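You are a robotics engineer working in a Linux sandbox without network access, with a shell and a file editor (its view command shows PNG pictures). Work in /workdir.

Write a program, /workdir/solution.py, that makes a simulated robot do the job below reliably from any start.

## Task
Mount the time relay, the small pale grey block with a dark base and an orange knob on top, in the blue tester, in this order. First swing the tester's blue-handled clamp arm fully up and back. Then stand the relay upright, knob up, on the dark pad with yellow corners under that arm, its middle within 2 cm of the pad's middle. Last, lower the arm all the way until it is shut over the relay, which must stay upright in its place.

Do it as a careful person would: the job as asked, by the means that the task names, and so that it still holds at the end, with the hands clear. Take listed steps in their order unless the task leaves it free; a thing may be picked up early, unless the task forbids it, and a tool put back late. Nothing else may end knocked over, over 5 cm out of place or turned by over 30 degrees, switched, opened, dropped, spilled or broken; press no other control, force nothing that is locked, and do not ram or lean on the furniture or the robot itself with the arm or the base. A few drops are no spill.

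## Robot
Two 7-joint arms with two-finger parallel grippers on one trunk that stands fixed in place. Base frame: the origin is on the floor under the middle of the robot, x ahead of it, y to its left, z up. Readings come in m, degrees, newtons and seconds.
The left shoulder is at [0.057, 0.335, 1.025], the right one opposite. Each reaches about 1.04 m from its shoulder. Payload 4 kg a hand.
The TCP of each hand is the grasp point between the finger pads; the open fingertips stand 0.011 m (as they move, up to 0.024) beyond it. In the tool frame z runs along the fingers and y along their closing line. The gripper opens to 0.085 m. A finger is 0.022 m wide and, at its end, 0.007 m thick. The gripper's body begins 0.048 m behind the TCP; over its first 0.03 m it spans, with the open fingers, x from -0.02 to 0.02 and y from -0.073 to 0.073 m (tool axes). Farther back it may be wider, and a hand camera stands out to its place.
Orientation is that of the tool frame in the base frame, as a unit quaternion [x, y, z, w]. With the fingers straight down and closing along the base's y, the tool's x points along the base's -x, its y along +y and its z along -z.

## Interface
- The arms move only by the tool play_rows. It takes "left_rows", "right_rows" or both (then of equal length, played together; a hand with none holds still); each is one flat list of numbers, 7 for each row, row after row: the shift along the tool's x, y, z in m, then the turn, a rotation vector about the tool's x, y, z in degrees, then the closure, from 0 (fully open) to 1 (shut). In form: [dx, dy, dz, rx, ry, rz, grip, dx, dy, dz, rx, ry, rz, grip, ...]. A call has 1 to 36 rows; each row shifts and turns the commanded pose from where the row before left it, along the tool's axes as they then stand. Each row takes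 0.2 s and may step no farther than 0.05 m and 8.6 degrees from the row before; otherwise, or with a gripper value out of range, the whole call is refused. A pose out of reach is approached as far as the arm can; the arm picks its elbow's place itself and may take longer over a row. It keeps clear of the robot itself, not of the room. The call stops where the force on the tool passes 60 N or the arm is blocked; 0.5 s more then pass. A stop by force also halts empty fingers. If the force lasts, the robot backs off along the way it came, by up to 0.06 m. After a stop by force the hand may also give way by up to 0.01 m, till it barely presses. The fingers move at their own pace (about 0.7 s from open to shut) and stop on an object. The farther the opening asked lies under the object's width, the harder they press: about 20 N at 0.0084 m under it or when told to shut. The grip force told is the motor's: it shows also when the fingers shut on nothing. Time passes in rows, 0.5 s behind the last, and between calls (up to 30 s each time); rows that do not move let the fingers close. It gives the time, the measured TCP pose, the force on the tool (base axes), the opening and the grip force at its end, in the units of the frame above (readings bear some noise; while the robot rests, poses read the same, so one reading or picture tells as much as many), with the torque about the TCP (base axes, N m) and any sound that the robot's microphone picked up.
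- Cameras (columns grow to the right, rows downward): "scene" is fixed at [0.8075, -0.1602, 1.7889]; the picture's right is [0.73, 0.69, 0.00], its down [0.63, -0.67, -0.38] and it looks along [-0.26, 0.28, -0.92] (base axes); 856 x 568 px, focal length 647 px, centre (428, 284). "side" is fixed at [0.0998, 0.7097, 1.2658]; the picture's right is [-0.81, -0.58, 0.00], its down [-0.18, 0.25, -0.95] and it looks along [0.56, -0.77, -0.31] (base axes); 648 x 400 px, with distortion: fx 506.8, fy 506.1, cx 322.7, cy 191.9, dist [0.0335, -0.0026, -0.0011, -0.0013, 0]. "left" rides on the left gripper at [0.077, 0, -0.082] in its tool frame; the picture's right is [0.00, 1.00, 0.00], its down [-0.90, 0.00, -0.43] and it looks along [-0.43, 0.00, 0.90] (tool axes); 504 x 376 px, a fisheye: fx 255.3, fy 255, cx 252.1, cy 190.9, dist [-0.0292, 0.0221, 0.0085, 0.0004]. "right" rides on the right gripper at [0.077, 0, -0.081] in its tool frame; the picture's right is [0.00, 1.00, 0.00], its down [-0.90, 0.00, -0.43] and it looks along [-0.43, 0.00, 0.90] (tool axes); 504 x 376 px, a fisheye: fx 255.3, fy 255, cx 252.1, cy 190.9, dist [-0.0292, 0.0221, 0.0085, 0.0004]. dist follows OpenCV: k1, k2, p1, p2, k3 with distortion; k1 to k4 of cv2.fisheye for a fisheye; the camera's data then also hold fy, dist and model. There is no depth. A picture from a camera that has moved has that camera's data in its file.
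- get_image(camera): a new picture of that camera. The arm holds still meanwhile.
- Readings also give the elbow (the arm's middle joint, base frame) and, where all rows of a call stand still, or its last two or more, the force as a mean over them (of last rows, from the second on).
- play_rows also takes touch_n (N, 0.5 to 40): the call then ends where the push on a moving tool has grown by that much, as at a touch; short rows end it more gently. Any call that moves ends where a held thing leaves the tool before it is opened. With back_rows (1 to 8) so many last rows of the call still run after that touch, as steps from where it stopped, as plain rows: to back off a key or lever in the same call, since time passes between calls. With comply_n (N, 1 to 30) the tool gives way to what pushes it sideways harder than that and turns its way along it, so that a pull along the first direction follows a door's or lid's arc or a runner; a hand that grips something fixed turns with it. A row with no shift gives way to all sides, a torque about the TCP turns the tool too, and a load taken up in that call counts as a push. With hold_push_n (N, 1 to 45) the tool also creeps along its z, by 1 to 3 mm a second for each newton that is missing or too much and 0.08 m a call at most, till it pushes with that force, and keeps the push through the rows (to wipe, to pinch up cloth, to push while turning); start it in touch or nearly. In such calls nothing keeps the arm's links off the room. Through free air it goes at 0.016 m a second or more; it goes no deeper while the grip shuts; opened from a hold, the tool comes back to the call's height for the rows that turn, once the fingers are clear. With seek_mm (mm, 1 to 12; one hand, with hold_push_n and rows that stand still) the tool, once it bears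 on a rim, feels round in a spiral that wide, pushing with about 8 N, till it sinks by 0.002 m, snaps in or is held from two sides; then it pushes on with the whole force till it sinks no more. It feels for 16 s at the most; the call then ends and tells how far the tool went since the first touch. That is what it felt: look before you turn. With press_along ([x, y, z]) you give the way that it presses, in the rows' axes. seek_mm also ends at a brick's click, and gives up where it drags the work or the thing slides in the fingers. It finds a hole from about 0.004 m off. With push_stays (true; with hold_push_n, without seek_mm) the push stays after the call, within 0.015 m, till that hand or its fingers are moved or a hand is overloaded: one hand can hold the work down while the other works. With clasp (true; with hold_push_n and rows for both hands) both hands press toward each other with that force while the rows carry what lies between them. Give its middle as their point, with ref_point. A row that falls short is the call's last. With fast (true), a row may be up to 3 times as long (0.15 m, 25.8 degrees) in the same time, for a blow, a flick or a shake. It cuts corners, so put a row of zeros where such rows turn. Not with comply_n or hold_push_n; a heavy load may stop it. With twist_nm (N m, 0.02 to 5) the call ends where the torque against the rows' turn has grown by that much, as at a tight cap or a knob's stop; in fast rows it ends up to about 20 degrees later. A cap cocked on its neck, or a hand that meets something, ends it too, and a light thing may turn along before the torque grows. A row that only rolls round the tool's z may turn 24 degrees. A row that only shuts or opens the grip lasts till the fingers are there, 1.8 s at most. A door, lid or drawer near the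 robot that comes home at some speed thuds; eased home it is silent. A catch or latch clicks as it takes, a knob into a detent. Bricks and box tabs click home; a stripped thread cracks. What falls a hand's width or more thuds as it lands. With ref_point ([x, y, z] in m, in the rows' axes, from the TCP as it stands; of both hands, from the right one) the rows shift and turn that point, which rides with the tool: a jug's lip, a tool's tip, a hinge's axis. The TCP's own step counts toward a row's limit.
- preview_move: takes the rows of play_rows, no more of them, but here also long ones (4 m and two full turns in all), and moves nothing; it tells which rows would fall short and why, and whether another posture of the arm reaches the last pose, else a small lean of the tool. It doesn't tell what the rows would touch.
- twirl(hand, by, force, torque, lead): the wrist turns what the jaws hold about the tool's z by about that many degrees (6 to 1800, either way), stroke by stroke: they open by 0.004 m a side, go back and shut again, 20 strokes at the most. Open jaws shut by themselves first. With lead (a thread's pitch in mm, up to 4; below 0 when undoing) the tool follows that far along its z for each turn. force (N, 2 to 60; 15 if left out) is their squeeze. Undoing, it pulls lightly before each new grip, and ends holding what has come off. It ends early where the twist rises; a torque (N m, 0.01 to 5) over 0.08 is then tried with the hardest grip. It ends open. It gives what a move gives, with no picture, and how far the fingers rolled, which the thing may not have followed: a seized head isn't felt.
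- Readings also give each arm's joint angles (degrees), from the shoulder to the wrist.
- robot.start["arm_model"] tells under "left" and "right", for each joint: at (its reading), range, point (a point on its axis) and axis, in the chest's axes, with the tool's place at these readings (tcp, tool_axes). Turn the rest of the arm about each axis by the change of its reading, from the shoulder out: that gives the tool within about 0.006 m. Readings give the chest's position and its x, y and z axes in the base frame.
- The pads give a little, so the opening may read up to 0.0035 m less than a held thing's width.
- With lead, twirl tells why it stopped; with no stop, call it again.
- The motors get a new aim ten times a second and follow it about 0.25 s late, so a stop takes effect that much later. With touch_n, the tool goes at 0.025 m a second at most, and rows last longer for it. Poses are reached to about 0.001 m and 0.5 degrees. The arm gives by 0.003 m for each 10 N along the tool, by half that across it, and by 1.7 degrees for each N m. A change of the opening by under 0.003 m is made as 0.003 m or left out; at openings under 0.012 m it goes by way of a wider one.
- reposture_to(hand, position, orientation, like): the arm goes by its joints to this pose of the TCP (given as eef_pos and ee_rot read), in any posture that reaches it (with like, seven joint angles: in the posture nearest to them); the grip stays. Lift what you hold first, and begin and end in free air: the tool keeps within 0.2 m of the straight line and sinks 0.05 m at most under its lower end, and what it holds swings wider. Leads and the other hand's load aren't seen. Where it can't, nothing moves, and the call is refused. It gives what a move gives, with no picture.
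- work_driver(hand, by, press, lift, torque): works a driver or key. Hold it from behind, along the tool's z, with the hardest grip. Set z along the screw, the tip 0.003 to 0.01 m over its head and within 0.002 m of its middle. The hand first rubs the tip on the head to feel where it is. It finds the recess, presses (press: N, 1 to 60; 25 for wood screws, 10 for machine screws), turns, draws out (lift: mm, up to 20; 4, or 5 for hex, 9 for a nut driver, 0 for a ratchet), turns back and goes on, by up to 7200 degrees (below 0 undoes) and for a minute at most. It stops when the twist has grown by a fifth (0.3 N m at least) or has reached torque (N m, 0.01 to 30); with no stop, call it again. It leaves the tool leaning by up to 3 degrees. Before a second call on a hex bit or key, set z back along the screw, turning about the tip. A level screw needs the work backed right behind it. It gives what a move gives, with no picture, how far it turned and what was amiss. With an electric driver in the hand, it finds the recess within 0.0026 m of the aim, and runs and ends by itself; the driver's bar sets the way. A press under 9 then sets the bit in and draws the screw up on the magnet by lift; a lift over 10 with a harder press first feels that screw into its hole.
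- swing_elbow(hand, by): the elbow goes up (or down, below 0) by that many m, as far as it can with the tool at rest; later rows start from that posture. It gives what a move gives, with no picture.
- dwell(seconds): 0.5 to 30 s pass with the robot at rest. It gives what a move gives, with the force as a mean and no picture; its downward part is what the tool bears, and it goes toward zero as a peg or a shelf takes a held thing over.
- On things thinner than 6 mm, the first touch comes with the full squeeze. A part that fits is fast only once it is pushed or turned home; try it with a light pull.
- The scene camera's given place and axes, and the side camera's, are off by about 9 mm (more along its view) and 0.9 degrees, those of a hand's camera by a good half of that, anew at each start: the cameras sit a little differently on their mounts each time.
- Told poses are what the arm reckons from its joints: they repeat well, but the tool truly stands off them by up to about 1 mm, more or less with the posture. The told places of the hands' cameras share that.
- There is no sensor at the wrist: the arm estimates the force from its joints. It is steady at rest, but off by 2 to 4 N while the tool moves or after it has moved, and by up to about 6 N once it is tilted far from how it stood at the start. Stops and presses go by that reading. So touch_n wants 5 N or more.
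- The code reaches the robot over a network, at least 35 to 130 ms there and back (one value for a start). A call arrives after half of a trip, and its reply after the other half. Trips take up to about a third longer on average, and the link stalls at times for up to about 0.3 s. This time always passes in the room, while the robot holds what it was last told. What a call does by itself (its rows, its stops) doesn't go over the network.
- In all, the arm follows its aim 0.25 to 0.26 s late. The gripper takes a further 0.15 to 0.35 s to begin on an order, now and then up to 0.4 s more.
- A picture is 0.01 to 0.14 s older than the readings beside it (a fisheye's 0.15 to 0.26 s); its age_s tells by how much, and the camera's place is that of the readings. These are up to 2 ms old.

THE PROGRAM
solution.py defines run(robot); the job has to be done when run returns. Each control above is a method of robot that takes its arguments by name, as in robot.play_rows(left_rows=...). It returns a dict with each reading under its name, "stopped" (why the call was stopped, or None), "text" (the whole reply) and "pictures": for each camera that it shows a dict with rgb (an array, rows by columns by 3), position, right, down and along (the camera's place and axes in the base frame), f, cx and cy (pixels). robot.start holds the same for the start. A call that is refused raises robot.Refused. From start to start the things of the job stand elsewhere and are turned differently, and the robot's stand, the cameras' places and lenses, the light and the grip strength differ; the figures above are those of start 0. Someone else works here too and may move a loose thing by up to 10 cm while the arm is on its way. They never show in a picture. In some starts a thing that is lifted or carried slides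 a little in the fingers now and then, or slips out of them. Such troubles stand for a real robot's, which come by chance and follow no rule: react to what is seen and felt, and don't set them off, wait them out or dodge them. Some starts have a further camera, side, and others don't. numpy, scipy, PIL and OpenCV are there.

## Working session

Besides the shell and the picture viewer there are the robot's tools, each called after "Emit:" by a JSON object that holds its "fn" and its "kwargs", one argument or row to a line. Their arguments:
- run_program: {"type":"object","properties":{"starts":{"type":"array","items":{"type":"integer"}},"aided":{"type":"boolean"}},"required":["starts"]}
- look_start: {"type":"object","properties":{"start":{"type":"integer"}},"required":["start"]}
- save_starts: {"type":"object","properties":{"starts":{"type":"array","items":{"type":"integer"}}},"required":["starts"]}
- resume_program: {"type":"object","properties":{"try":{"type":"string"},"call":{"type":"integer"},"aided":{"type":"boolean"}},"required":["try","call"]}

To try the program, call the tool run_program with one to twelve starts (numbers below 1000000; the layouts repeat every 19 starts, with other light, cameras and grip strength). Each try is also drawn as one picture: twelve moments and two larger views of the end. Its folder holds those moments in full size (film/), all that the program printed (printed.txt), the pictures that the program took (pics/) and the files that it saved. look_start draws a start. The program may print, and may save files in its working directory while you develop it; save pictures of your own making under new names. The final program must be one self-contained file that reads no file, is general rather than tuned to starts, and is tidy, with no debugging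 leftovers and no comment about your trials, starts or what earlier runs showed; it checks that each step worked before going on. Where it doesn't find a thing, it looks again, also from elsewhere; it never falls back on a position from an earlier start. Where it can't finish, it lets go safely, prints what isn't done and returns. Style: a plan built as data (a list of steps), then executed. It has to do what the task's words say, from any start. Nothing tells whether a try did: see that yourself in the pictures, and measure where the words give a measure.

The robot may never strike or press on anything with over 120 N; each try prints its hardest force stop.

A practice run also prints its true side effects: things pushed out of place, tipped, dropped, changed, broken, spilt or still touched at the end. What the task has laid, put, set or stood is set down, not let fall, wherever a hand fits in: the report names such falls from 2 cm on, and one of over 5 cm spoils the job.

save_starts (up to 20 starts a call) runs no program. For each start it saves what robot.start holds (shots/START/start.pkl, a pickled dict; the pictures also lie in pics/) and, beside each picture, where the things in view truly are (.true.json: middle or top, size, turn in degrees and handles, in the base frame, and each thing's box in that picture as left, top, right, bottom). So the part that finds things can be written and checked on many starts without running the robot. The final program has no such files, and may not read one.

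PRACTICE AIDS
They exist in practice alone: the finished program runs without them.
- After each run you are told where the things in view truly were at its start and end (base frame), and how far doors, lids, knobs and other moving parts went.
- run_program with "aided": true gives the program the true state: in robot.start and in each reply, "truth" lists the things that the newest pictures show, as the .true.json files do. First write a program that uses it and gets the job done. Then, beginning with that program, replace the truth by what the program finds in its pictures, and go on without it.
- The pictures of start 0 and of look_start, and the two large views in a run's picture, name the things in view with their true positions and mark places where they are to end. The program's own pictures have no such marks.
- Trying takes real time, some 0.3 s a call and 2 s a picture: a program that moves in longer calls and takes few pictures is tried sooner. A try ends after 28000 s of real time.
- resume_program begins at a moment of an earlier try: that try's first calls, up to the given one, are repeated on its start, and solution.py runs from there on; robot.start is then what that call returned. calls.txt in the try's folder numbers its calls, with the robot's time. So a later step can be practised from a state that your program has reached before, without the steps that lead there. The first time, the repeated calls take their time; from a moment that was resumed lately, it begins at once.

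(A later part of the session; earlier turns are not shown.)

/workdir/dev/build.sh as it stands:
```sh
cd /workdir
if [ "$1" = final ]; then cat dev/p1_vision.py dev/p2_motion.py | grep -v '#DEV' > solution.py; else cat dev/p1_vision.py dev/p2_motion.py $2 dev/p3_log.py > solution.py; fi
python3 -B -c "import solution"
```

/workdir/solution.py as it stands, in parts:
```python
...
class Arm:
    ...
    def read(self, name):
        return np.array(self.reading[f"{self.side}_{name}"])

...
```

```bash
cd /workdir && bash dev/build.sh final && wc -l solution.py && awk 'length>120' solution.py | wc -l && grep -n -i -E "DEV|truth|pickle|open\(" solution.py; python -m pyflakes solution.py; cat solution.py
```

```text
792 solution.py
0
"""Mount the time relay in the blue tester: open the clamp, stand the relay on the pad, shut the clamp.

Lengths are in metres, angles in degrees.
Tester frame: origin in the middle of the pad, x along the hinge toward the console, y toward the handle.
Relay frame: origin in the middle of its underside, x toward its low terminal ledge.
"""
from collections import namedtuple
from functools import cached_property
from itertools import product

import cv2
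import numpy as np
from scipy.ndimage import map_coordinates
from scipy.optimize import least_squares
from scipy.spatial.transform import Rotation

X, Y, Z = np.eye(3)

# The tester's shape; the handle is given from the hinge, with the clamp shut.
PAD_HALF = np.array([0.055, 0.040, 0.0])
PAD_MARKS = np.array([[x, y, 0.0] for x in (-0.0502, 0.0502) for y in (-0.0339, 0.0339)])
PAD_OVER_BENCH = 0.012
HINGE = np.array([0.038, -0.065, 0.070])
HANDLE = np.array([0.0, 0.137, 0.037])
HANDLE_AXIS = np.array([0.0, 0.949, 0.316])
HANDLE_WIDTH = 0.018
CLAMP_OPEN = 80.0
CATCH_REACH = 12.0  # under this angle the catch draws the clamp shut

# The relay's shape.
RELAY_WIDTH = 0.056
FACE_X, FACE_Y, FACE_Z = (-0.0415, 0.0145), 0.027, 0.060
LEDGE_X, LEDGE_Y, LEDGE_Z = (0.0145, 0.0415), 0.0275, 0.029
TERMINALS = np.array([[0.031, y, 0.030] for y in (-0.018, -0.006, 0.006, 0.018)])
TERMINAL_RADIUS = 0.0039
KNOB = np.array([-0.015, 0.0, 0.071])


class Trouble(Exception):
    """A step did not work out."""


class OutOfReach(Trouble):
    """This arm cannot do the step; the other one may."""


# ---------------------------------------------------------------- geometry

class Pose:
    """A place and an orientation."""

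    def __init__(self, place=(0, 0, 0), turn=None):
        self.place = np.array(place, float)
        self.turn = Rotation.identity() if turn is None else turn

    def __call__(self, points):
        return np.asarray(points) @ self.turn.as_matrix().T + self.place

    def __mul__(self, other):
        return Pose(self(other.place), self.turn * other.turn)

    def inverse(self):
        return Pose(-self.turn.inv().apply(self.place), self.turn.inv())

    def shifted(self, by):
        return Pose(self.place + by, self.turn)

    def backed(self, by):
        return Pose(self(-by * Z), self.turn)

    @property
    def yaw(self):
        return bearing(self.turn.apply(X))

    @property
    def tilt(self):
        return np.degrees(np.arccos(np.clip(self.turn.apply(Z)[2], -1, 1)))


def about(axis, angle):
    return Rotation.from_rotvec(np.multiply.outer(angle, axis), degrees=True)


def around(turn, axis, span):
    """The orientations within a span of one, about one of its own axes."""
    return turn * about(axis, np.arange(-span, span + 1, 5))


def turned(turns, points):
    """All the points under each of the turns."""
    return np.einsum("tij,pj->tpi", turns.as_matrix(), points)


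def unit(vectors):
    return vectors / np.linalg.norm(vectors, axis=-1, keepdims=True)


def bearing(vector):
    return np.degrees(np.arctan2(vector[1], vector[0]))


def outline(xs, y, z, counts):
    """Points along a level rectangle's front, back and two sides, with their outward normals."""
    sides = [([xs[0], -y, z], [xs[0], y, z], -X), ([xs[1], -y, z], [xs[1], y, z], X),
             ([xs[0], -y, z], [xs[1], -y, z], -Y), ([xs[0], y, z], [xs[1], y, z], Y)]
    pairs = [(point, normal) for (a, b, normal), count in zip(sides, counts)
             for point in np.linspace(a, b, count + 2)[1:-1]]
    return np.array(pairs).transpose(1, 0, 2)


# ---------------------------------------------------------------- seeing

class View:
    """A picture with its camera; `mount` corrects the camera's place (m) and axes (rad)."""

    def __init__(self, picture, mount=np.zeros(6)):
        axes = np.column_stack([picture[name] for name in ("right", "down", "along")])
        self.picture = picture
        self.origin = picture["position"] + axes @ mount[:3]
        self.axes = axes @ Rotation.from_rotvec(mount[3:]).as_matrix()
        self.centre = np.array([picture["cx"], picture["cy"]])
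        self.focal = np.array([picture["f"], picture.get("fy", picture["f"])])

    def spread(self, angle):
        """How far from the picture's centre, in focal lengths, a ray at this angle (rad) lands."""
        if self.picture.get("model") == "fisheye":
            return angle * np.polyval([*self.picture["dist"][::-1], 1], angle ** 2)
        return np.tan(np.minimum(angle, 1.5))

    def project(self, points):
        local = (points - self.origin) @ self.axes
        aside = np.hypot(local[..., 0], local[..., 1]) + 1e-12
        scale = self.spread(np.arctan2(aside, local[..., 2])) / aside
        return self.centre + self.focal * local[..., :2] * scale[..., None]

    def ray(self, pixel):
        offset = (pixel - self.centre) / self.focal + 1e-12
        angles = np.linspace(0, 1.5, 600)
        angle = np.interp(np.linalg.norm(offset), self.spread(angles), angles)
        return self.axes @ [*np.sin(angle) * unit(offset), np.cos(angle)]

    def at_height(self, pixel, height):
        ray = self.ray(pixel)
        return self.origin + np.multiply.outer((height - self.origin[2]) / min(ray[2], -1e-3), ray)

    def pixel_size(self, point):
        return np.linalg.norm(point - self.origin) / self.focal[0]

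    def sample(self, layer, points):
        pixels = self.project(points)
        return map_coordinates(layer, [pixels[..., 1], pixels[..., 0]], order=1, mode="nearest")

    @cached_property
    def colours(self):
        return cv2.GaussianBlur(np.float32(self.picture["rgb"]), (0, 0), 0.7).transpose(2, 0, 1)

    @cached_property
    def bright(self):
        return self.colours.max(0)

    @cached_property
    def pale(self):
        return self.colours.min(0)

    @cached_property
    def grey(self):
        return (self.bright + self.pale) / 2

    @cached_property
    def blue(self):
        r, g, b = self.colours
        return np.float32((b - r > 0.5 * b) & (b - g > 0.38 * b) & (b > 40))

    @cached_property
    def orange(self):
        r, g, b = self.colours
        hue = (g - b) / np.maximum(r - b, 1)
        return np.float32((r - b > 0.45 * r) & (hue > 0.17) & (hue < 0.62) & (r > 60))

    @cached_property
    def yellow(self):
        """How much yellower thin marks are than what surrounds them."""
        r, g, b = self.colours
        tint = np.maximum(np.minimum(r, g) - b - 0.7 * np.abs(r - g), -8)
        return cv2.morphologyEx(tint, cv2.MORPH_TOPHAT, np.ones((13, 13), np.uint8))


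def blobs(mask, least_area):
    """The middle and the area of each patch of a mask."""
    joined = cv2.morphologyEx(np.uint8(mask), cv2.MORPH_CLOSE, np.ones((3, 3), np.uint8))
    _, _, stats, middles = cv2.connectedComponentsWithStats(joined)
    return [(middle, area) for middle, area in zip(middles[1:], stats[1:, cv2.CC_STAT_AREA]) if area >= least_area]


def contrast(light, dark):
    """How much lighter one level is than another (-1 to 1), whatever the exposure."""
    return np.tanh(np.log((light + 10) / (dark + 10)) / 0.45)


def spot_tester(view):
    """The tester's rough pose: a blue handle with a dark, yellow-cornered pad under it. None if not seen."""
    rim, outward = outline((-PAD_HALF[0], PAD_HALF[0]), PAD_HALF[1], 0, (5, 3, 6, 6))
    probes = np.vstack([PAD_MARKS, rim + 0.004 * outward, rim - 0.004 * outward]) - HINGE - HANDLE
    turns = about(Z, np.arange(-180, 180, 1.5))
    spokes = turned(turns, probes)
    nudges = np.array(list(product((-0.004, 0, 0.004), (-0.004, 0, 0.004), [0])))
    best, best_score = None, 0.42
    for middle, area in blobs(view.blue, 40):
        # The handle's apparent size bounds how far away it is.
        distance = view.focal[0] * 0.031 / np.sqrt(area)
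        if distance > 2.2:
            continue
        reach = 2 * int(np.ceil(0.002 * view.focal[0] / distance)) + 1
        marks = cv2.blur(cv2.dilate(view.yellow, np.ones((reach, reach), np.uint8)), (reach, reach))

        def rate(handles):
            points = handles[:, None, None] + spokes
            outside, inside = np.split(view.sample(view.bright, points[:, :, 4:]), 2, axis=-1)
            corners = np.tanh(np.maximum(view.sample(marks, points[:, :, :4]) - 8, 0) / 30).mean(-1)
            return np.sqrt(corners * np.maximum(contrast(outside, inside).mean(-1), 0))

        handles = view.origin + np.outer(distance * np.arange(0.6, 1.3, 0.01), view.ray(middle))
        handles = (handles[np.argsort(rate(handles).max(1))[-8:], None] + nudges).reshape(-1, 3)
        scores = rate(handles)
        h, t = np.unravel_index(scores.argmax(), scores.shape)
        if scores[h, t] > best_score:
            best, best_score = Pose(handles[h], turns[t]) * Pose(-HINGE - HANDLE), scores[h, t]
    return best


def pad_marks(view, tester):
    """The pixels of those yellow corner marks that show whole, by their index in PAD_MARKS."""
    step, half = 0.0005, 19
    grid = np.mgrid[-160:161, -130:131, 0:1][..., 0].transpose(1, 2, 0) * step
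    flat = np.maximum(view.sample(view.yellow, tester(grid)) - 12, 0)
    cells = np.int32(np.round(PAD_MARKS[:, :2] / step)) + [160, 130]
    smooth = cv2.GaussianBlur(flat, (0, 0), 6)
    shift = max(product(range(-32, 33, 2), repeat=2), key=lambda s: np.sqrt(smooth[tuple((cells + s).T)]).sum())
    found = {}
    for index, (row, column) in enumerate(cells + shift):
        window = np.s_[row - half:row + half + 1, column - half:column + half + 1]
        weight = flat[window]
        lit = grid[window][weight > max(0.25 * weight.max(), 2)]
        if len(lit) and np.all(np.ptp(lit, axis=0)[:2] > [0.007, 0.010]):
            found[index] = view.project(tester(np.tensordot(weight, grid[window], 2) / weight.sum()))
    return found


def adjust(sightings, tester):
    """The tester's pose and the hand camera's mount that agree with marks seen from several sides."""
    def pose(values):
        return Pose(values[:3], about(Z, np.degrees(values[3])))

    def misses(values):
        pixels = [View(picture, values[4:]).project(pose(values)(PAD_MARKS[list(marks)])) - list(marks.values())
                  for picture, marks in sightings]
        return np.concatenate([np.vstack(pixels).ravel() / 0.5, values[4:7] / 0.004, values[7:] / 0.008])

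    fit = least_squares(misses, [*tester.place, np.radians(tester.yaw), *np.zeros(6)], loss="soft_l1", x_scale=0.01)
    return pose(fit.x), fit.x[4:], 0.5 * np.mean(np.abs(fit.fun[:-6]))


def clamp_angle(view, tester):
    """How far the clamp stands open, from where its blue handle shows. None if it does not show."""
    angles = np.arange(-6, CLAMP_OPEN + 6.1, 0.25)
    along = HANDLE + np.outer(np.linspace(-0.022, 0.022, 7), HANDLE_AXIS)
    spine = tester(HINGE + turned(about(X, angles), along))
    across = unit(np.cross(spine[:, -1:] - spine[:, :1], spine - view.origin))

    def cover(offsets):
        return np.mean([view.sample(view.blue, spine + sign * offset * HANDLE_WIDTH * across)
                        for offset in offsets for sign in (-1, 1)], axis=(0, 2))

    scores = cover((0.1, 0.2, 0.3, 0.4, 0.47)) - 0.5 * cover((0.53, 0.6, 0.7, 0.8))
    return angles[scores > scores.max() - 0.01].mean() if scores.max() > 0.45 else None


FACE_RIM = outline(FACE_X, FACE_Y, FACE_Z, (9, 9, 9, 9))
LEDGE_RIM = outline(LEDGE_X, LEDGE_Y, LEDGE_Z, (0, 7, 4, 4))
TERMINAL_RIMS = np.array([(terminal + TERMINAL_RADIUS * normal, normal) for terminal in TERMINALS
                          for normal in about(Z, np.array([-60, -20, 20, 60])).apply(X)]).transpose(1, 0, 2)
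# The relay may face any way, and stand level or lean on the edge of a tester's base plate.
STANCES = Rotation.from_euler("ZYX", list(product(range(-180, 180, 5), (-11, 0, 11), range(-16, 17, 8))), degrees=True)


def fit_relay(view, relay, axes):
    """Shift a guessed pose, and turn it about the given axes, till the rims of the face and the terminals fit.

    Gives the pose and how well it fits (0 to 1).
    """
    rim, outward = np.concatenate([FACE_RIM, TERMINAL_RIMS], axis=1)
    on_face = np.arange(len(rim)) < FACE_RIM.shape[1]
    middle = rim[on_face].mean(0)
    face = relay * Pose(middle)
    levels = np.linspace(-1, 1, 5)
    shifts = np.array(list(product(levels, repeat=3))) @ [X, Y, 3 * unit(face.place - view.origin)]
    for scale, axis in product(0.003 * 0.72 ** np.arange(8), axes):
        pixel = view.pixel_size(face.place)
        probe = max(scale, 0.0007, pixel)
        sides = np.array([-probe, probe]) + 0.7 * pixel  # blur makes pale things look larger
        places, turns = face.place + scale * shifts, face.turn * about(axis, np.degrees(scale / 0.015) * levels)
        steps = contrast(*(view.sample(view.pale, places[:, None, None] + turned(turns, rim + side * outward - middle))
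                           for side in sides))
        # In shadow the face can be darker than what lies behind it.
        steps = np.where(on_face, np.maximum(steps, -0.6 * steps), steps)
        # Seen from the front, the face merges with the wall under it and hides the terminals.
        eye = turns.inv().apply(view.origin - face.place) + middle
        hidden_to = FACE_X[1] + (FACE_X[1] - eye[:, :1]) * (FACE_Z - LEDGE_Z) / (eye[:, 2:] - FACE_Z)
        face_shown = (outward[:, 0] >= 0) | (eye[:, 0].mean() > FACE_X[0])
        shown = np.where(on_face, face_shown, rim[:, 0] - 2 * probe > hidden_to)
        scores = np.mean(steps * shown, axis=-1)
        p, t = np.unravel_index(scores.argmax(), scores.shape)
        face = Pose(places[p], turns[t])
    return face * Pose(-middle), scores[p, t]


def spot_relay(view, height, turns=STANCES, axes=(Z, Y, X), leeway=0.016):
    """The relay's pose, or None.

    Its underside is sought within `leeway` of `height`; the best of the `turns` is refined about the `axes`.
    """
    (face, from_face), (ledge, from_ledge) = FACE_RIM, LEDGE_RIM
    screws = np.tile(TERMINALS, (2, 1))
    light = turned(turns, np.vstack([face - 0.003 * from_face, ledge + 0.003 * from_ledge, screws]) - KNOB)
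    dark = turned(turns, np.vstack([face + 0.003 * from_face, ledge - 0.003 * from_ledge, screws + 0.007 * X]) - KNOB)
    nudges = np.array(list(product((-0.003, 0, 0.003), (-0.003, 0, 0.003), [0])))
    best, best_score = None, 0.42
    for middle, area in blobs(view.orange, 20):
        knobs = view.at_height(middle, height + KNOB[2] + np.linspace(-leeway, leeway, 5))
        if not 0.013 < np.sqrt(area) * view.pixel_size(knobs[2]) < 0.032:
            continue
        knobs = (knobs[:, None] + nudges).reshape(-1, 1, 1, 3)
        scores = contrast(view.sample(view.grey, knobs + light), view.sample(view.grey, knobs + dark)).mean(-1)
        for sector in np.array_split(np.arange(len(turns)), 5):
            t = sector[scores[:, sector].max(0).argmax()]
            k = scores[:, t].argmax()
            if scores[k, t] > 0.42:
< truncated lines 341-429 >
        self.reading = self.robot.reposture_to(hand=self.side, position=pose.place.tolist(),
                                               orientation=pose.turn.as_quat().tolist(), like=WORK_POSTURE)
        self.aim = self.pose
        if self.reading["stopped"]:
            raise Trouble(self.reading["stopped"])

    def look(self):
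        """A hand camera picture; pictures lag the readings, so the arm comes to rest first."""
        self.reading = self.robot.dwell(seconds=0.5)
        self.aim = Pose(self.pose.place, self.aim.turn)  # rows are relative, so their small errors would add up
        return View(self.robot.get_image(camera=self.side)["pictures"][self.side], self.mount)


class Job:
    """The robot, and what is known so far."""

    def __init__(self, robot):
        self.robot = robot
        self.arm, self.idle = Arm(robot, "left"), Arm(robot, "right")
        self.tester = None
        self.certain = False  # whether the tester, which is screwed down, has been confirmed from close by
        self.clamp = None  # its angle; None if it may have moved since it was seen
        self.relay = None
        self.hold = None  # the relay's pose in the hand

    @property
    def bench(self):
        return self.tester.place[2] - PAD_OVER_BENCH

    def room_views(self):
        """New pictures from the fixed cameras, taken as they are needed."""
        for name in ("scene", "side"):
            if name in self.robot.start["pictures"]:
                yield View(self.robot.get_image(camera=name)["pictures"][name])


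# ---------------------------------------------------------------- the tester

def find_tester(job):
    def views():
        yield View(job.robot.start["pictures"]["scene"])
        yield from job.room_views()
        for arm in (job.arm, job.idle):
            lookout = arm.shoulder + [0.45, 0, 0.12]
            arm.reposture(Pose(lookout, pointing(-40 * arm.outward, 25)))
            yield arm.look()
            arm.go(Pose(lookout + [0.1, -0.15 * arm.outward, 0], pointing(-20 * arm.outward, 35)))
            yield arm.look()
            yield from job.room_views()

    if job.certain:
        return
    job.tester = next(filter(None, map(spot_tester, views())), None)
    if job.tester is None:
        raise Trouble("no blue handle over a pad is to be seen")
    work = job.tester((HINGE + HANDLE) / 2)
    job.arm, job.idle = sorted((job.arm, job.idle), key=lambda arm: np.linalg.norm(work - arm.shoulder))


def park_idle_arm(job):
    arm = job.idle
    fingers = arm.aim.turn.apply(Z)
    downward = about(unit(np.cross(Z, fingers + 1e-6 * X)), 180 - arm.aim.tilt)
    arm.go(Pose(arm.shoulder + [0.34, 0.13 * arm.outward, 0.17], downward * arm.aim.turn), within=0.08)


def measure_tester(job):
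    """Look at the pad from several sides; that fixes both its pose and how the hand camera sits."""
    arm, sightings, miss = job.arm, [], np.inf

    def viewpoint(heading, pitch, roll, distance):
        turn = job.tester.turn * pointing(heading * arm.outward, pitch) * about(Z, roll * arm.outward)
        return arm.watching(job.tester.place, turn, distance)

    def home_in(view):
        seen = None if job.certain else spot_tester(view)
        if seen:
            change = job.tester.inverse() * seen
            if np.linalg.norm(change.place) < 0.15 and abs(change.yaw) < 20:
                job.tester = seen

    arm.reposture(viewpoint(-10, 35, 0, 0.34).shifted(0.08 * Z))
    home_in(arm.look())
    for place in [(-5, 42, 0, 0.30), (-40, 27, 15, 0.32), (-15, 40, -55, 0.30), (-5, 22, 0, 0.31)]:
        arm.go(viewpoint(*place))
        view = arm.look()
        if not sightings:
            home_in(view)
        marks = pad_marks(view, job.tester)
        if len(marks) >= 3:
            sightings.append((view.picture, marks))
            job.tester, arm.mount, miss = adjust(sightings, job.tester)
    if len(sightings) < 3 or miss > 0.8:
        arm.mount = np.zeros(6)
        raise Trouble("the pad's corners are not seen clearly")
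    job.clamp = clamp_angle(view, job.tester)


def read_clamp(job):
    """The clamp's angle, measured anew from in front of the tester if it is not known."""
    for heading, pitch in ((-10, 15), (-30, 22)):
        if job.clamp is None:
            turn = job.tester.turn * pointing(heading * job.arm.outward, pitch)
            job.arm.go(job.arm.watching(job.tester([HINGE[0], 0, 0.11]), turn, 0.25))
            job.clamp = clamp_angle(job.arm.look(), job.tester)
    if job.clamp is None:
        raise Trouble("the blue handle is not to be seen")
    return job.clamp


def confirm_tester(job):
    read_clamp(job)
    job.certain = True


def free_catch(job):
    """Ease the clamp out of its catch by rolling the wrist, one finger under the handle and one on the bar.

    The outstretched arm can lift only a few newtons; the wrist has the torque to spare.
    """
    def lever(angle, slack):
        astride = Pose([0.003, 0.104, 0.017], about(X, -slack) * pointing(-10, 20))
        return job.tester * Pose(HINGE, about(X, angle)) * astride

    if read_clamp(job) > CATCH_REACH:
        return
    arm = job.arm
    arm.closure = 0.0
    arm.go(lever(0, 17).backed(0.07))
    job.clamp = None
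    arm.go(lever(0, 17), step=0.015)
    stopped = arm.move(lever(0, 5), *(lever(angle, 0) for angle in range(2, 14, 2)), lever(18, 4), lever(25, 6))
    if stopped:
        arm.move(lever(0, 17))
        raise Trouble(stopped)
    arm.go(lever(25, 17), lever(25, 17).backed(0.07), step=0.02)
    if read_clamp(job) <= CATCH_REACH:
        raise Trouble("the clamp stays in its catch")


def swing_clamp(job, end):
    """Take the handle loosely between the fingers and lead it round the hinge, up against its stop."""
    arm = job.arm
    fingers = pointing(-20 * arm.outward, 14).apply(Z)

    def fork(angle):
        swung = Pose(HINGE, about(X, angle))
        closing = unit(np.cross(fingers, swung.turn.apply(HANDLE_AXIS)))
        turn = Rotation.from_matrix(np.column_stack([np.cross(closing, fingers), closing, fingers]))
        return job.tester * Pose(swung(HANDLE), turn).backed(0.004)

    start = np.clip(read_clamp(job), 0, CLAMP_OPEN)
    onward = 1 if end > 0 else -1
    arm.closure = 0.4
    arm.go(fork(start).backed(0.07))
    job.clamp = None
    arm.go(fork(start), step=0.02)
    arm.jaws(HANDLE_WIDTH - 0.005)
    if not arm.holds(HANDLE_WIDTH):
        raise Trouble("the fingers missed the handle")
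    arm.jaws(HANDLE_WIDTH + 0.004)
    slow_from = end - onward * min(12, abs(end - start))
    angles = [*np.arange(start, slow_from, 5 * onward), *np.linspace(slow_from, end + 3.5 * onward, 9)]
    stopped = arm.move(*map(fork, angles), fork(angles[-1]), fork(end))
    if stopped:
        raise Trouble(stopped)
    arm.jaws(0.05)
    arm.go(fork(end).backed(0.07), step=0.02)
    if abs(read_clamp(job) - end) > 2.5:
        raise Trouble(f"the clamp stands at {job.clamp:.0f} degrees, not at {end:.0f}")


def open_clamp(job):
    if read_clamp(job) < CLAMP_OPEN - 1:
        swing_clamp(job, CLAMP_OPEN)


def shut_clamp(job):
    swing_clamp(job, 0.0)


# ---------------------------------------------------------------- the relay

GRIP_POINT = np.array([-0.021, 0.0, 0.053])  # shallow, so that the pads bear on the block and the knuckles do not
RELAY_GAP = 0.072  # narrow, to fit between the relay and its neighbours
RELAY_SQUEEZE = 0.044  # the full grip force, yet too wide to pinch the knob
CARRY_HEIGHT = 0.024  # over the pad
GATE_X = -0.15  # here the relay is over flat bench, just in front of the tester's base plate


def over(job, point, height):
    """The pose that has the hand camera straight over a point, or as near to that as the raised clamp allows."""
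    x, y, z = job.tester.inverse()(point)
    if abs(y - HINGE[1]) < 0.12:
        point = job.tester([min(x, KNOB[0]), y, z])
    for heading, pitch in product((job.tester.yaw, bearing(point - job.arm.shoulder)), (45, 40, 35, 30)):
        turn = pointing(heading, pitch)
        pose = Pose(point + height * Z - turn.apply(job.arm.lens), turn)
        if job.arm.reaches(pose):
            return pose
    raise OutOfReach(f"the {job.arm.side} hand cannot get over the place")


def find_relay(job):
    """Find the relay from afar, then measure it from straight above."""
    arm = job.arm

    def views():
        yield arm.look()
        yield from job.room_views()
        for aside in (0.05, 0.25, -0.1):
            arm.go(over(job, job.tester([-0.22, aside * arm.outward, 0]), 0.38))
            yield arm.look()
            yield from job.room_views()

    arm.closure = 0.0
    for view in views():
        relay = spot_relay(view, job.bench + 0.005)
        for _ in range(4):
            if relay is None or np.linalg.norm(relay.place - job.tester.place) > 0.55:
                break
            arm.go(over(job, view.at_height(view.project(relay(KNOB)), job.bench + KNOB[2]), 0.21))
            view = arm.look()
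            relay = spot_relay(view, job.bench + 0.005)
            if relay and np.linalg.norm((relay(KNOB) - view.origin)[:2]) < 0.025:
                job.relay = relay
                return
    raise Trouble("it is not seen standing where the hand can take it")


def confirm_relay(job, leeway):
    """Make sure that the relay has not been moved, and refine its pose."""
    seen = spot_relay(job.arm.look(), job.relay.place[2], around(job.relay.turn, Z, 40), leeway=leeway)
    if seen is None or np.linalg.norm((seen(GRIP_POINT) - job.relay(GRIP_POINT))[:2]) > 0.005:
        raise Trouble("the relay is no longer where it was")
    job.relay = seen


def grip_relay(job):
    arm = job.arm
    grips = (Pose(GRIP_POINT, pointing(0, pitch)) for pitch in (45, 42, 39, 36, 33, 52))
    grip = next((grip for grip in grips if arm.reaches(job.relay * grip) and arm.reaches(job.tester * grip)), None)
    if grip is None:
        raise OutOfReach(f"the {arm.side} hand cannot get round it")
    ready = grip.shifted([-0.015, 0, 0.06])
    arm.closure = 1 - RELAY_GAP / FULL_GAP
    arm.go(job.relay * ready, step=0.025)
    confirm_relay(job, leeway=0.014)
    arm.go(job.relay * ready, job.relay * grip, step=0.005, touch_n=10)
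    confirm_relay(job, leeway=0.007)
    arm.jaws(RELAY_SQUEEZE)
    if not arm.holds(RELAY_WIDTH):
        raise Trouble("the fingers did not close on the relay")
    job.hold = grip.inverse()


def check_hold(job):
    """See where the held relay is now, and so how it sits in the fingers."""
    view = job.arm.look()
    if not job.arm.holds(RELAY_WIDTH):
        raise Trouble("the relay slipped out of the fingers")
    expected = job.arm.pose * job.hold
    seen = spot_relay(view, expected.place[2] - 0.008, around(expected.turn, Y, 20), [Y])
    if seen is None or (expected.inverse() * seen).tilt > 20:
        raise Trouble("the relay sits badly in the fingers")
    job.relay, job.hold = seen, job.arm.pose.inverse() * seen


def carry_relay(job):
    """Carry it round the base plate's corner, and bring it in from the front, clear of the raised clamp."""
    arm = job.arm
    x, y, z = job.tester.inverse()(job.relay.place)
    arm.go(arm.aim.shifted((CARRY_HEIGHT - z) * Z), step=0.008)
    to_gate, to_pad = [(min(x, GATE_X), y), (GATE_X, 0)], [(0, 0)]
    past_gate = x > GATE_X and abs(y) < 0.05
    for leg in [to_pad] if past_gate else [to_gate, to_pad]:
        check_hold(job)
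        arm.go(*(job.tester * Pose([*place, CARRY_HEIGHT]) * job.hold.inverse() for place in leg), step=0.008)


def set_relay_down(job):
    arm = job.arm
    check_hold(job)
    seated = job.tester * job.hold.inverse()
    arm.go(Pose([*seated.place[:2], max(arm.aim.place[2], seated.place[2] + 0.006)], seated.turn), step=0.005)
    arm.move(seated.shifted(-0.003 * Z), step=0.002, touch_n=8)
    check_hold(job)
    if job.relay.place[2] > job.tester.place[2] + 0.006:
        raise Trouble("the relay came to rest too high")
    arm.jaws(RELAY_GAP)
    job.hold = None
    arm.go(arm.aim.backed(0.06), step=0.015)


def check_relay(job):
    job.arm.go(over(job, job.tester(KNOB - 0.04 * X), 0.19))
    relay = spot_relay(job.arm.look(), job.tester.place[2], around(job.tester.turn, Z, 40), [Z])
    if relay is None:
        raise Trouble("the relay is not seen upright on the pad")
    off = job.tester.inverse()(relay.place)
    if np.linalg.norm(off[:2]) > 0.011 or abs(off[2]) > 0.015:
        raise Trouble("the relay does not stand in the middle of the pad")


def withdraw(job):
    job.arm.go(job.arm.aim.backed(0.1).shifted(0.05 * Z))


def let_go(job):
    """Set down what is held, open the fingers and draw the hand back."""
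    arm, hold, job.hold = job.arm, job.hold, None
    arm.aim = arm.pose
    if hold and arm.holds(RELAY_WIDTH):
        arm.move(arm.aim.shifted((job.bench - 0.003 - arm.aim(hold.place)[2]) * Z), step=0.002, touch_n=8)
    if arm.squeezing:
        arm.jaws(min(arm.read("finger_gap") + 0.016, FULL_GAP))
    if hold:
        arm.move(arm.aim.shifted(0.03 * Z), step=0.008)
    if job.tester and arm.aim.place[2] < job.bench + 0.26:
        arm.move(arm.aim.backed(0.07), step=0.015)


# ---------------------------------------------------------------- the plan

Step = namedtuple("Step", "name action back_to")
TRIES = 10  # for each step

PLAN = [
    Step("find the tester", find_tester, find_tester),
    Step("move the idle arm aside", park_idle_arm, park_idle_arm),
    Step("measure the tester", measure_tester, find_tester),
    Step("see the blue handle over the pad", confirm_tester, find_tester),
    Step("free the clamp from its catch", free_catch, free_catch),
    Step("swing the clamp fully open", open_clamp, free_catch),
    Step("find the relay", find_relay, find_relay),
    Step("grip the relay", grip_relay, find_relay),
    Step("carry the relay to the pad", carry_relay, find_relay),
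    Step("stand the relay on the pad", set_relay_down, find_relay),
    Step("check the relay's place", check_relay, find_relay),
    Step("shut the clamp", shut_clamp, shut_clamp),
    Step("check the clamped relay", check_relay, free_catch),
    Step("take the hand away", withdraw, withdraw),
]


def run(robot):
    job = Job(robot)
    failures = [0] * len(PLAN)
    at = 0
    while at < len(PLAN):
        step = PLAN[at]
        try:
            step.action(job)
            at += 1
        except (Trouble, robot.Refused) as trouble:
            print(f"Could not {step.name}: {trouble}")
            let_go(job)
            failures[at] += 1
            if failures[at] == TRIES:
                print("Not done: " + "; ".join(left.name for left in PLAN[at:]))
                return
            back_to = step.back_to
            if isinstance(trouble, OutOfReach):
                job.arm, job.idle, back_to = job.idle, job.arm, park_idle_arm
            at = [earlier.action for earlier in PLAN].index(back_to)
    print("The relay stands on the pad and the clamp is shut.")
python3.13: No module named pyflakes
```

```bash
cd /workdir && sed -n 338,432p solution.py; python - <<'E'
import ast
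src=open('/workdir/solution.py').read()
t=ast.parse(src)
defs=set()
for n in ast.walk(t):
    if isinstance(n,(ast.FunctionDef,ast.ClassDef)): defs.add(n.name)
for n in t.body:
    if isinstance(n,ast.Assign):
        for m in ast.walk(n):
            if isinstance(m,ast.Name) and isinstance(m.ctx,ast.Store): defs.add(m.id)
    if isinstance(n,(ast.Import,ast.ImportFrom)):
        for a in n.names: defs.add(a.asname or a.name)
used={n.id for n in ast.walk(t) if isinstance(n,ast.Name) and isinstance(n.ctx,ast.Load)}|{n.attr for n in ast.walk(t) if isinstance(n,ast.Attribute)}
print(defs-used)
E
```

```text
                relay, fit = fit_relay(view, Pose(knobs[k, 0, 0], turns[t]) * Pose(-KNOB), axes)
                score = 0.7 * fit + 0.3 * scores[k, t]
                if score > best_score:
                    best, best_score = relay, score
    return best


# ---------------------------------------------------------------- moving

FULL_GAP = 0.085
WORK_POSTURE = [0, 45, -35, 90, -50, -35, 50]  # elbow up and out, hand camera on top


def pointing(heading, pitch):
    """The hand's orientation with its fingers along a heading, pitched down, and its camera on top."""
    return Rotation.from_euler("ZY", [heading, pitch], degrees=True) * Rotation.from_matrix(np.column_stack([Z, -Y, X]))


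class Arm:
    """One arm, moved through poses given in the base frame."""

    def __init__(self, robot, side):
        self.robot, self.side, self.reading = robot, side, robot.start
        self.aim = self.pose
        self.closure = 0.0
        self.mount = np.zeros(6)
        model = robot.start["arm_model"][side]
        shoulder, elbow, wrist = np.array(model["point"])[[1, 3, 5]]
        self.shoulder = robot.start["chest position"] + shoulder @ np.array(robot.start["chest axes"])
        self.outward = np.sign(self.shoulder[1])
        self.span = np.linalg.norm(elbow - shoulder) + np.linalg.norm(wrist - elbow)
        self.hand_length = np.linalg.norm(model["tcp"] - wrist)
        camera = robot.start["pictures"][side]
        self.lens = self.pose.inverse()(camera["position"])
        self.gaze = self.pose.turn.inv().apply(np.array(camera["along"]))

    def read(self, name):
        return np.array(self.reading[f"{self.side}_{name}"])

    @property
    def pose(self):
        return Pose(self.read("eef_pos"), Rotation.from_quat(self.read("ee_rot")))

    @property
    def squeezing(self):
        return self.read("finger_force") > 2

    def holds(self, width):
        return self.squeezing and abs(self.read("finger_gap") - width) < 0.005

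    def reaches(self, pose):
        """Whether the arm is neither folded up nor stretched out at this pose."""
        return 0.35 < np.linalg.norm(pose.backed(self.hand_length).place - self.shoulder) / self.span < 0.96

    def watching(self, target, turn, distance):
        """The pose that has the target in the middle of the hand camera's picture."""
        return Pose(target - turn.apply(self.lens + distance * self.gaze), turn)

    def move(self, *poses, step=0.04, **options):
        """Go straight from pose to pose; gives why the arm was stopped, or None."""
        rows = []
        for pose in poses:
            leg = self.aim.inverse() * pose
            spin = leg.turn.as_rotvec(degrees=True)
            count = int(np.ceil(max(np.linalg.norm(leg.place) / step, np.linalg.norm(spin) / 8, 1)))
            for done in range(count):
                shift = Rotation.from_rotvec(-spin * done / count, degrees=True).apply(leg.place / count)
                rows.append([*shift, *spin / count, self.closure])
            self.aim = pose
        for first in range(0, len(rows), 36):
            batch = np.ravel(rows[first:first + 36]).tolist()
            self.reading = self.robot.play_rows(**{f"{self.side}_rows": batch}, **options)
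            if self.reading["stopped"]:
                self.aim = self.pose
                break
        return self.reading["stopped"]

    def go(self, *poses, within=0.006, **options):
        """A move that has to arrive."""
        stopped = self.move(*poses, **options)
        if stopped or np.linalg.norm(self.pose.place - self.aim.place) > within:
            self.aim = self.pose
            raise Trouble(stopped or "the hand did not get where it was sent")

    def jaws(self, gap):
        self.closure = 1 - gap / FULL_GAP
        self.reading = self.robot.play_rows(**{f"{self.side}_rows": [0] * 6 + [float(self.closure)]})

    def reposture(self, pose):
        self.reading = self.robot.reposture_to(hand=self.side, position=pose.place.tolist(),
                                               orientation=pose.turn.as_quat().tolist(), like=WORK_POSTURE)
        self.aim = self.pose
        if self.reading["stopped"]:
            raise Trouble(self.reading["stopped"])

{'__call__', 'run', '__init__', '__mul__'}
```

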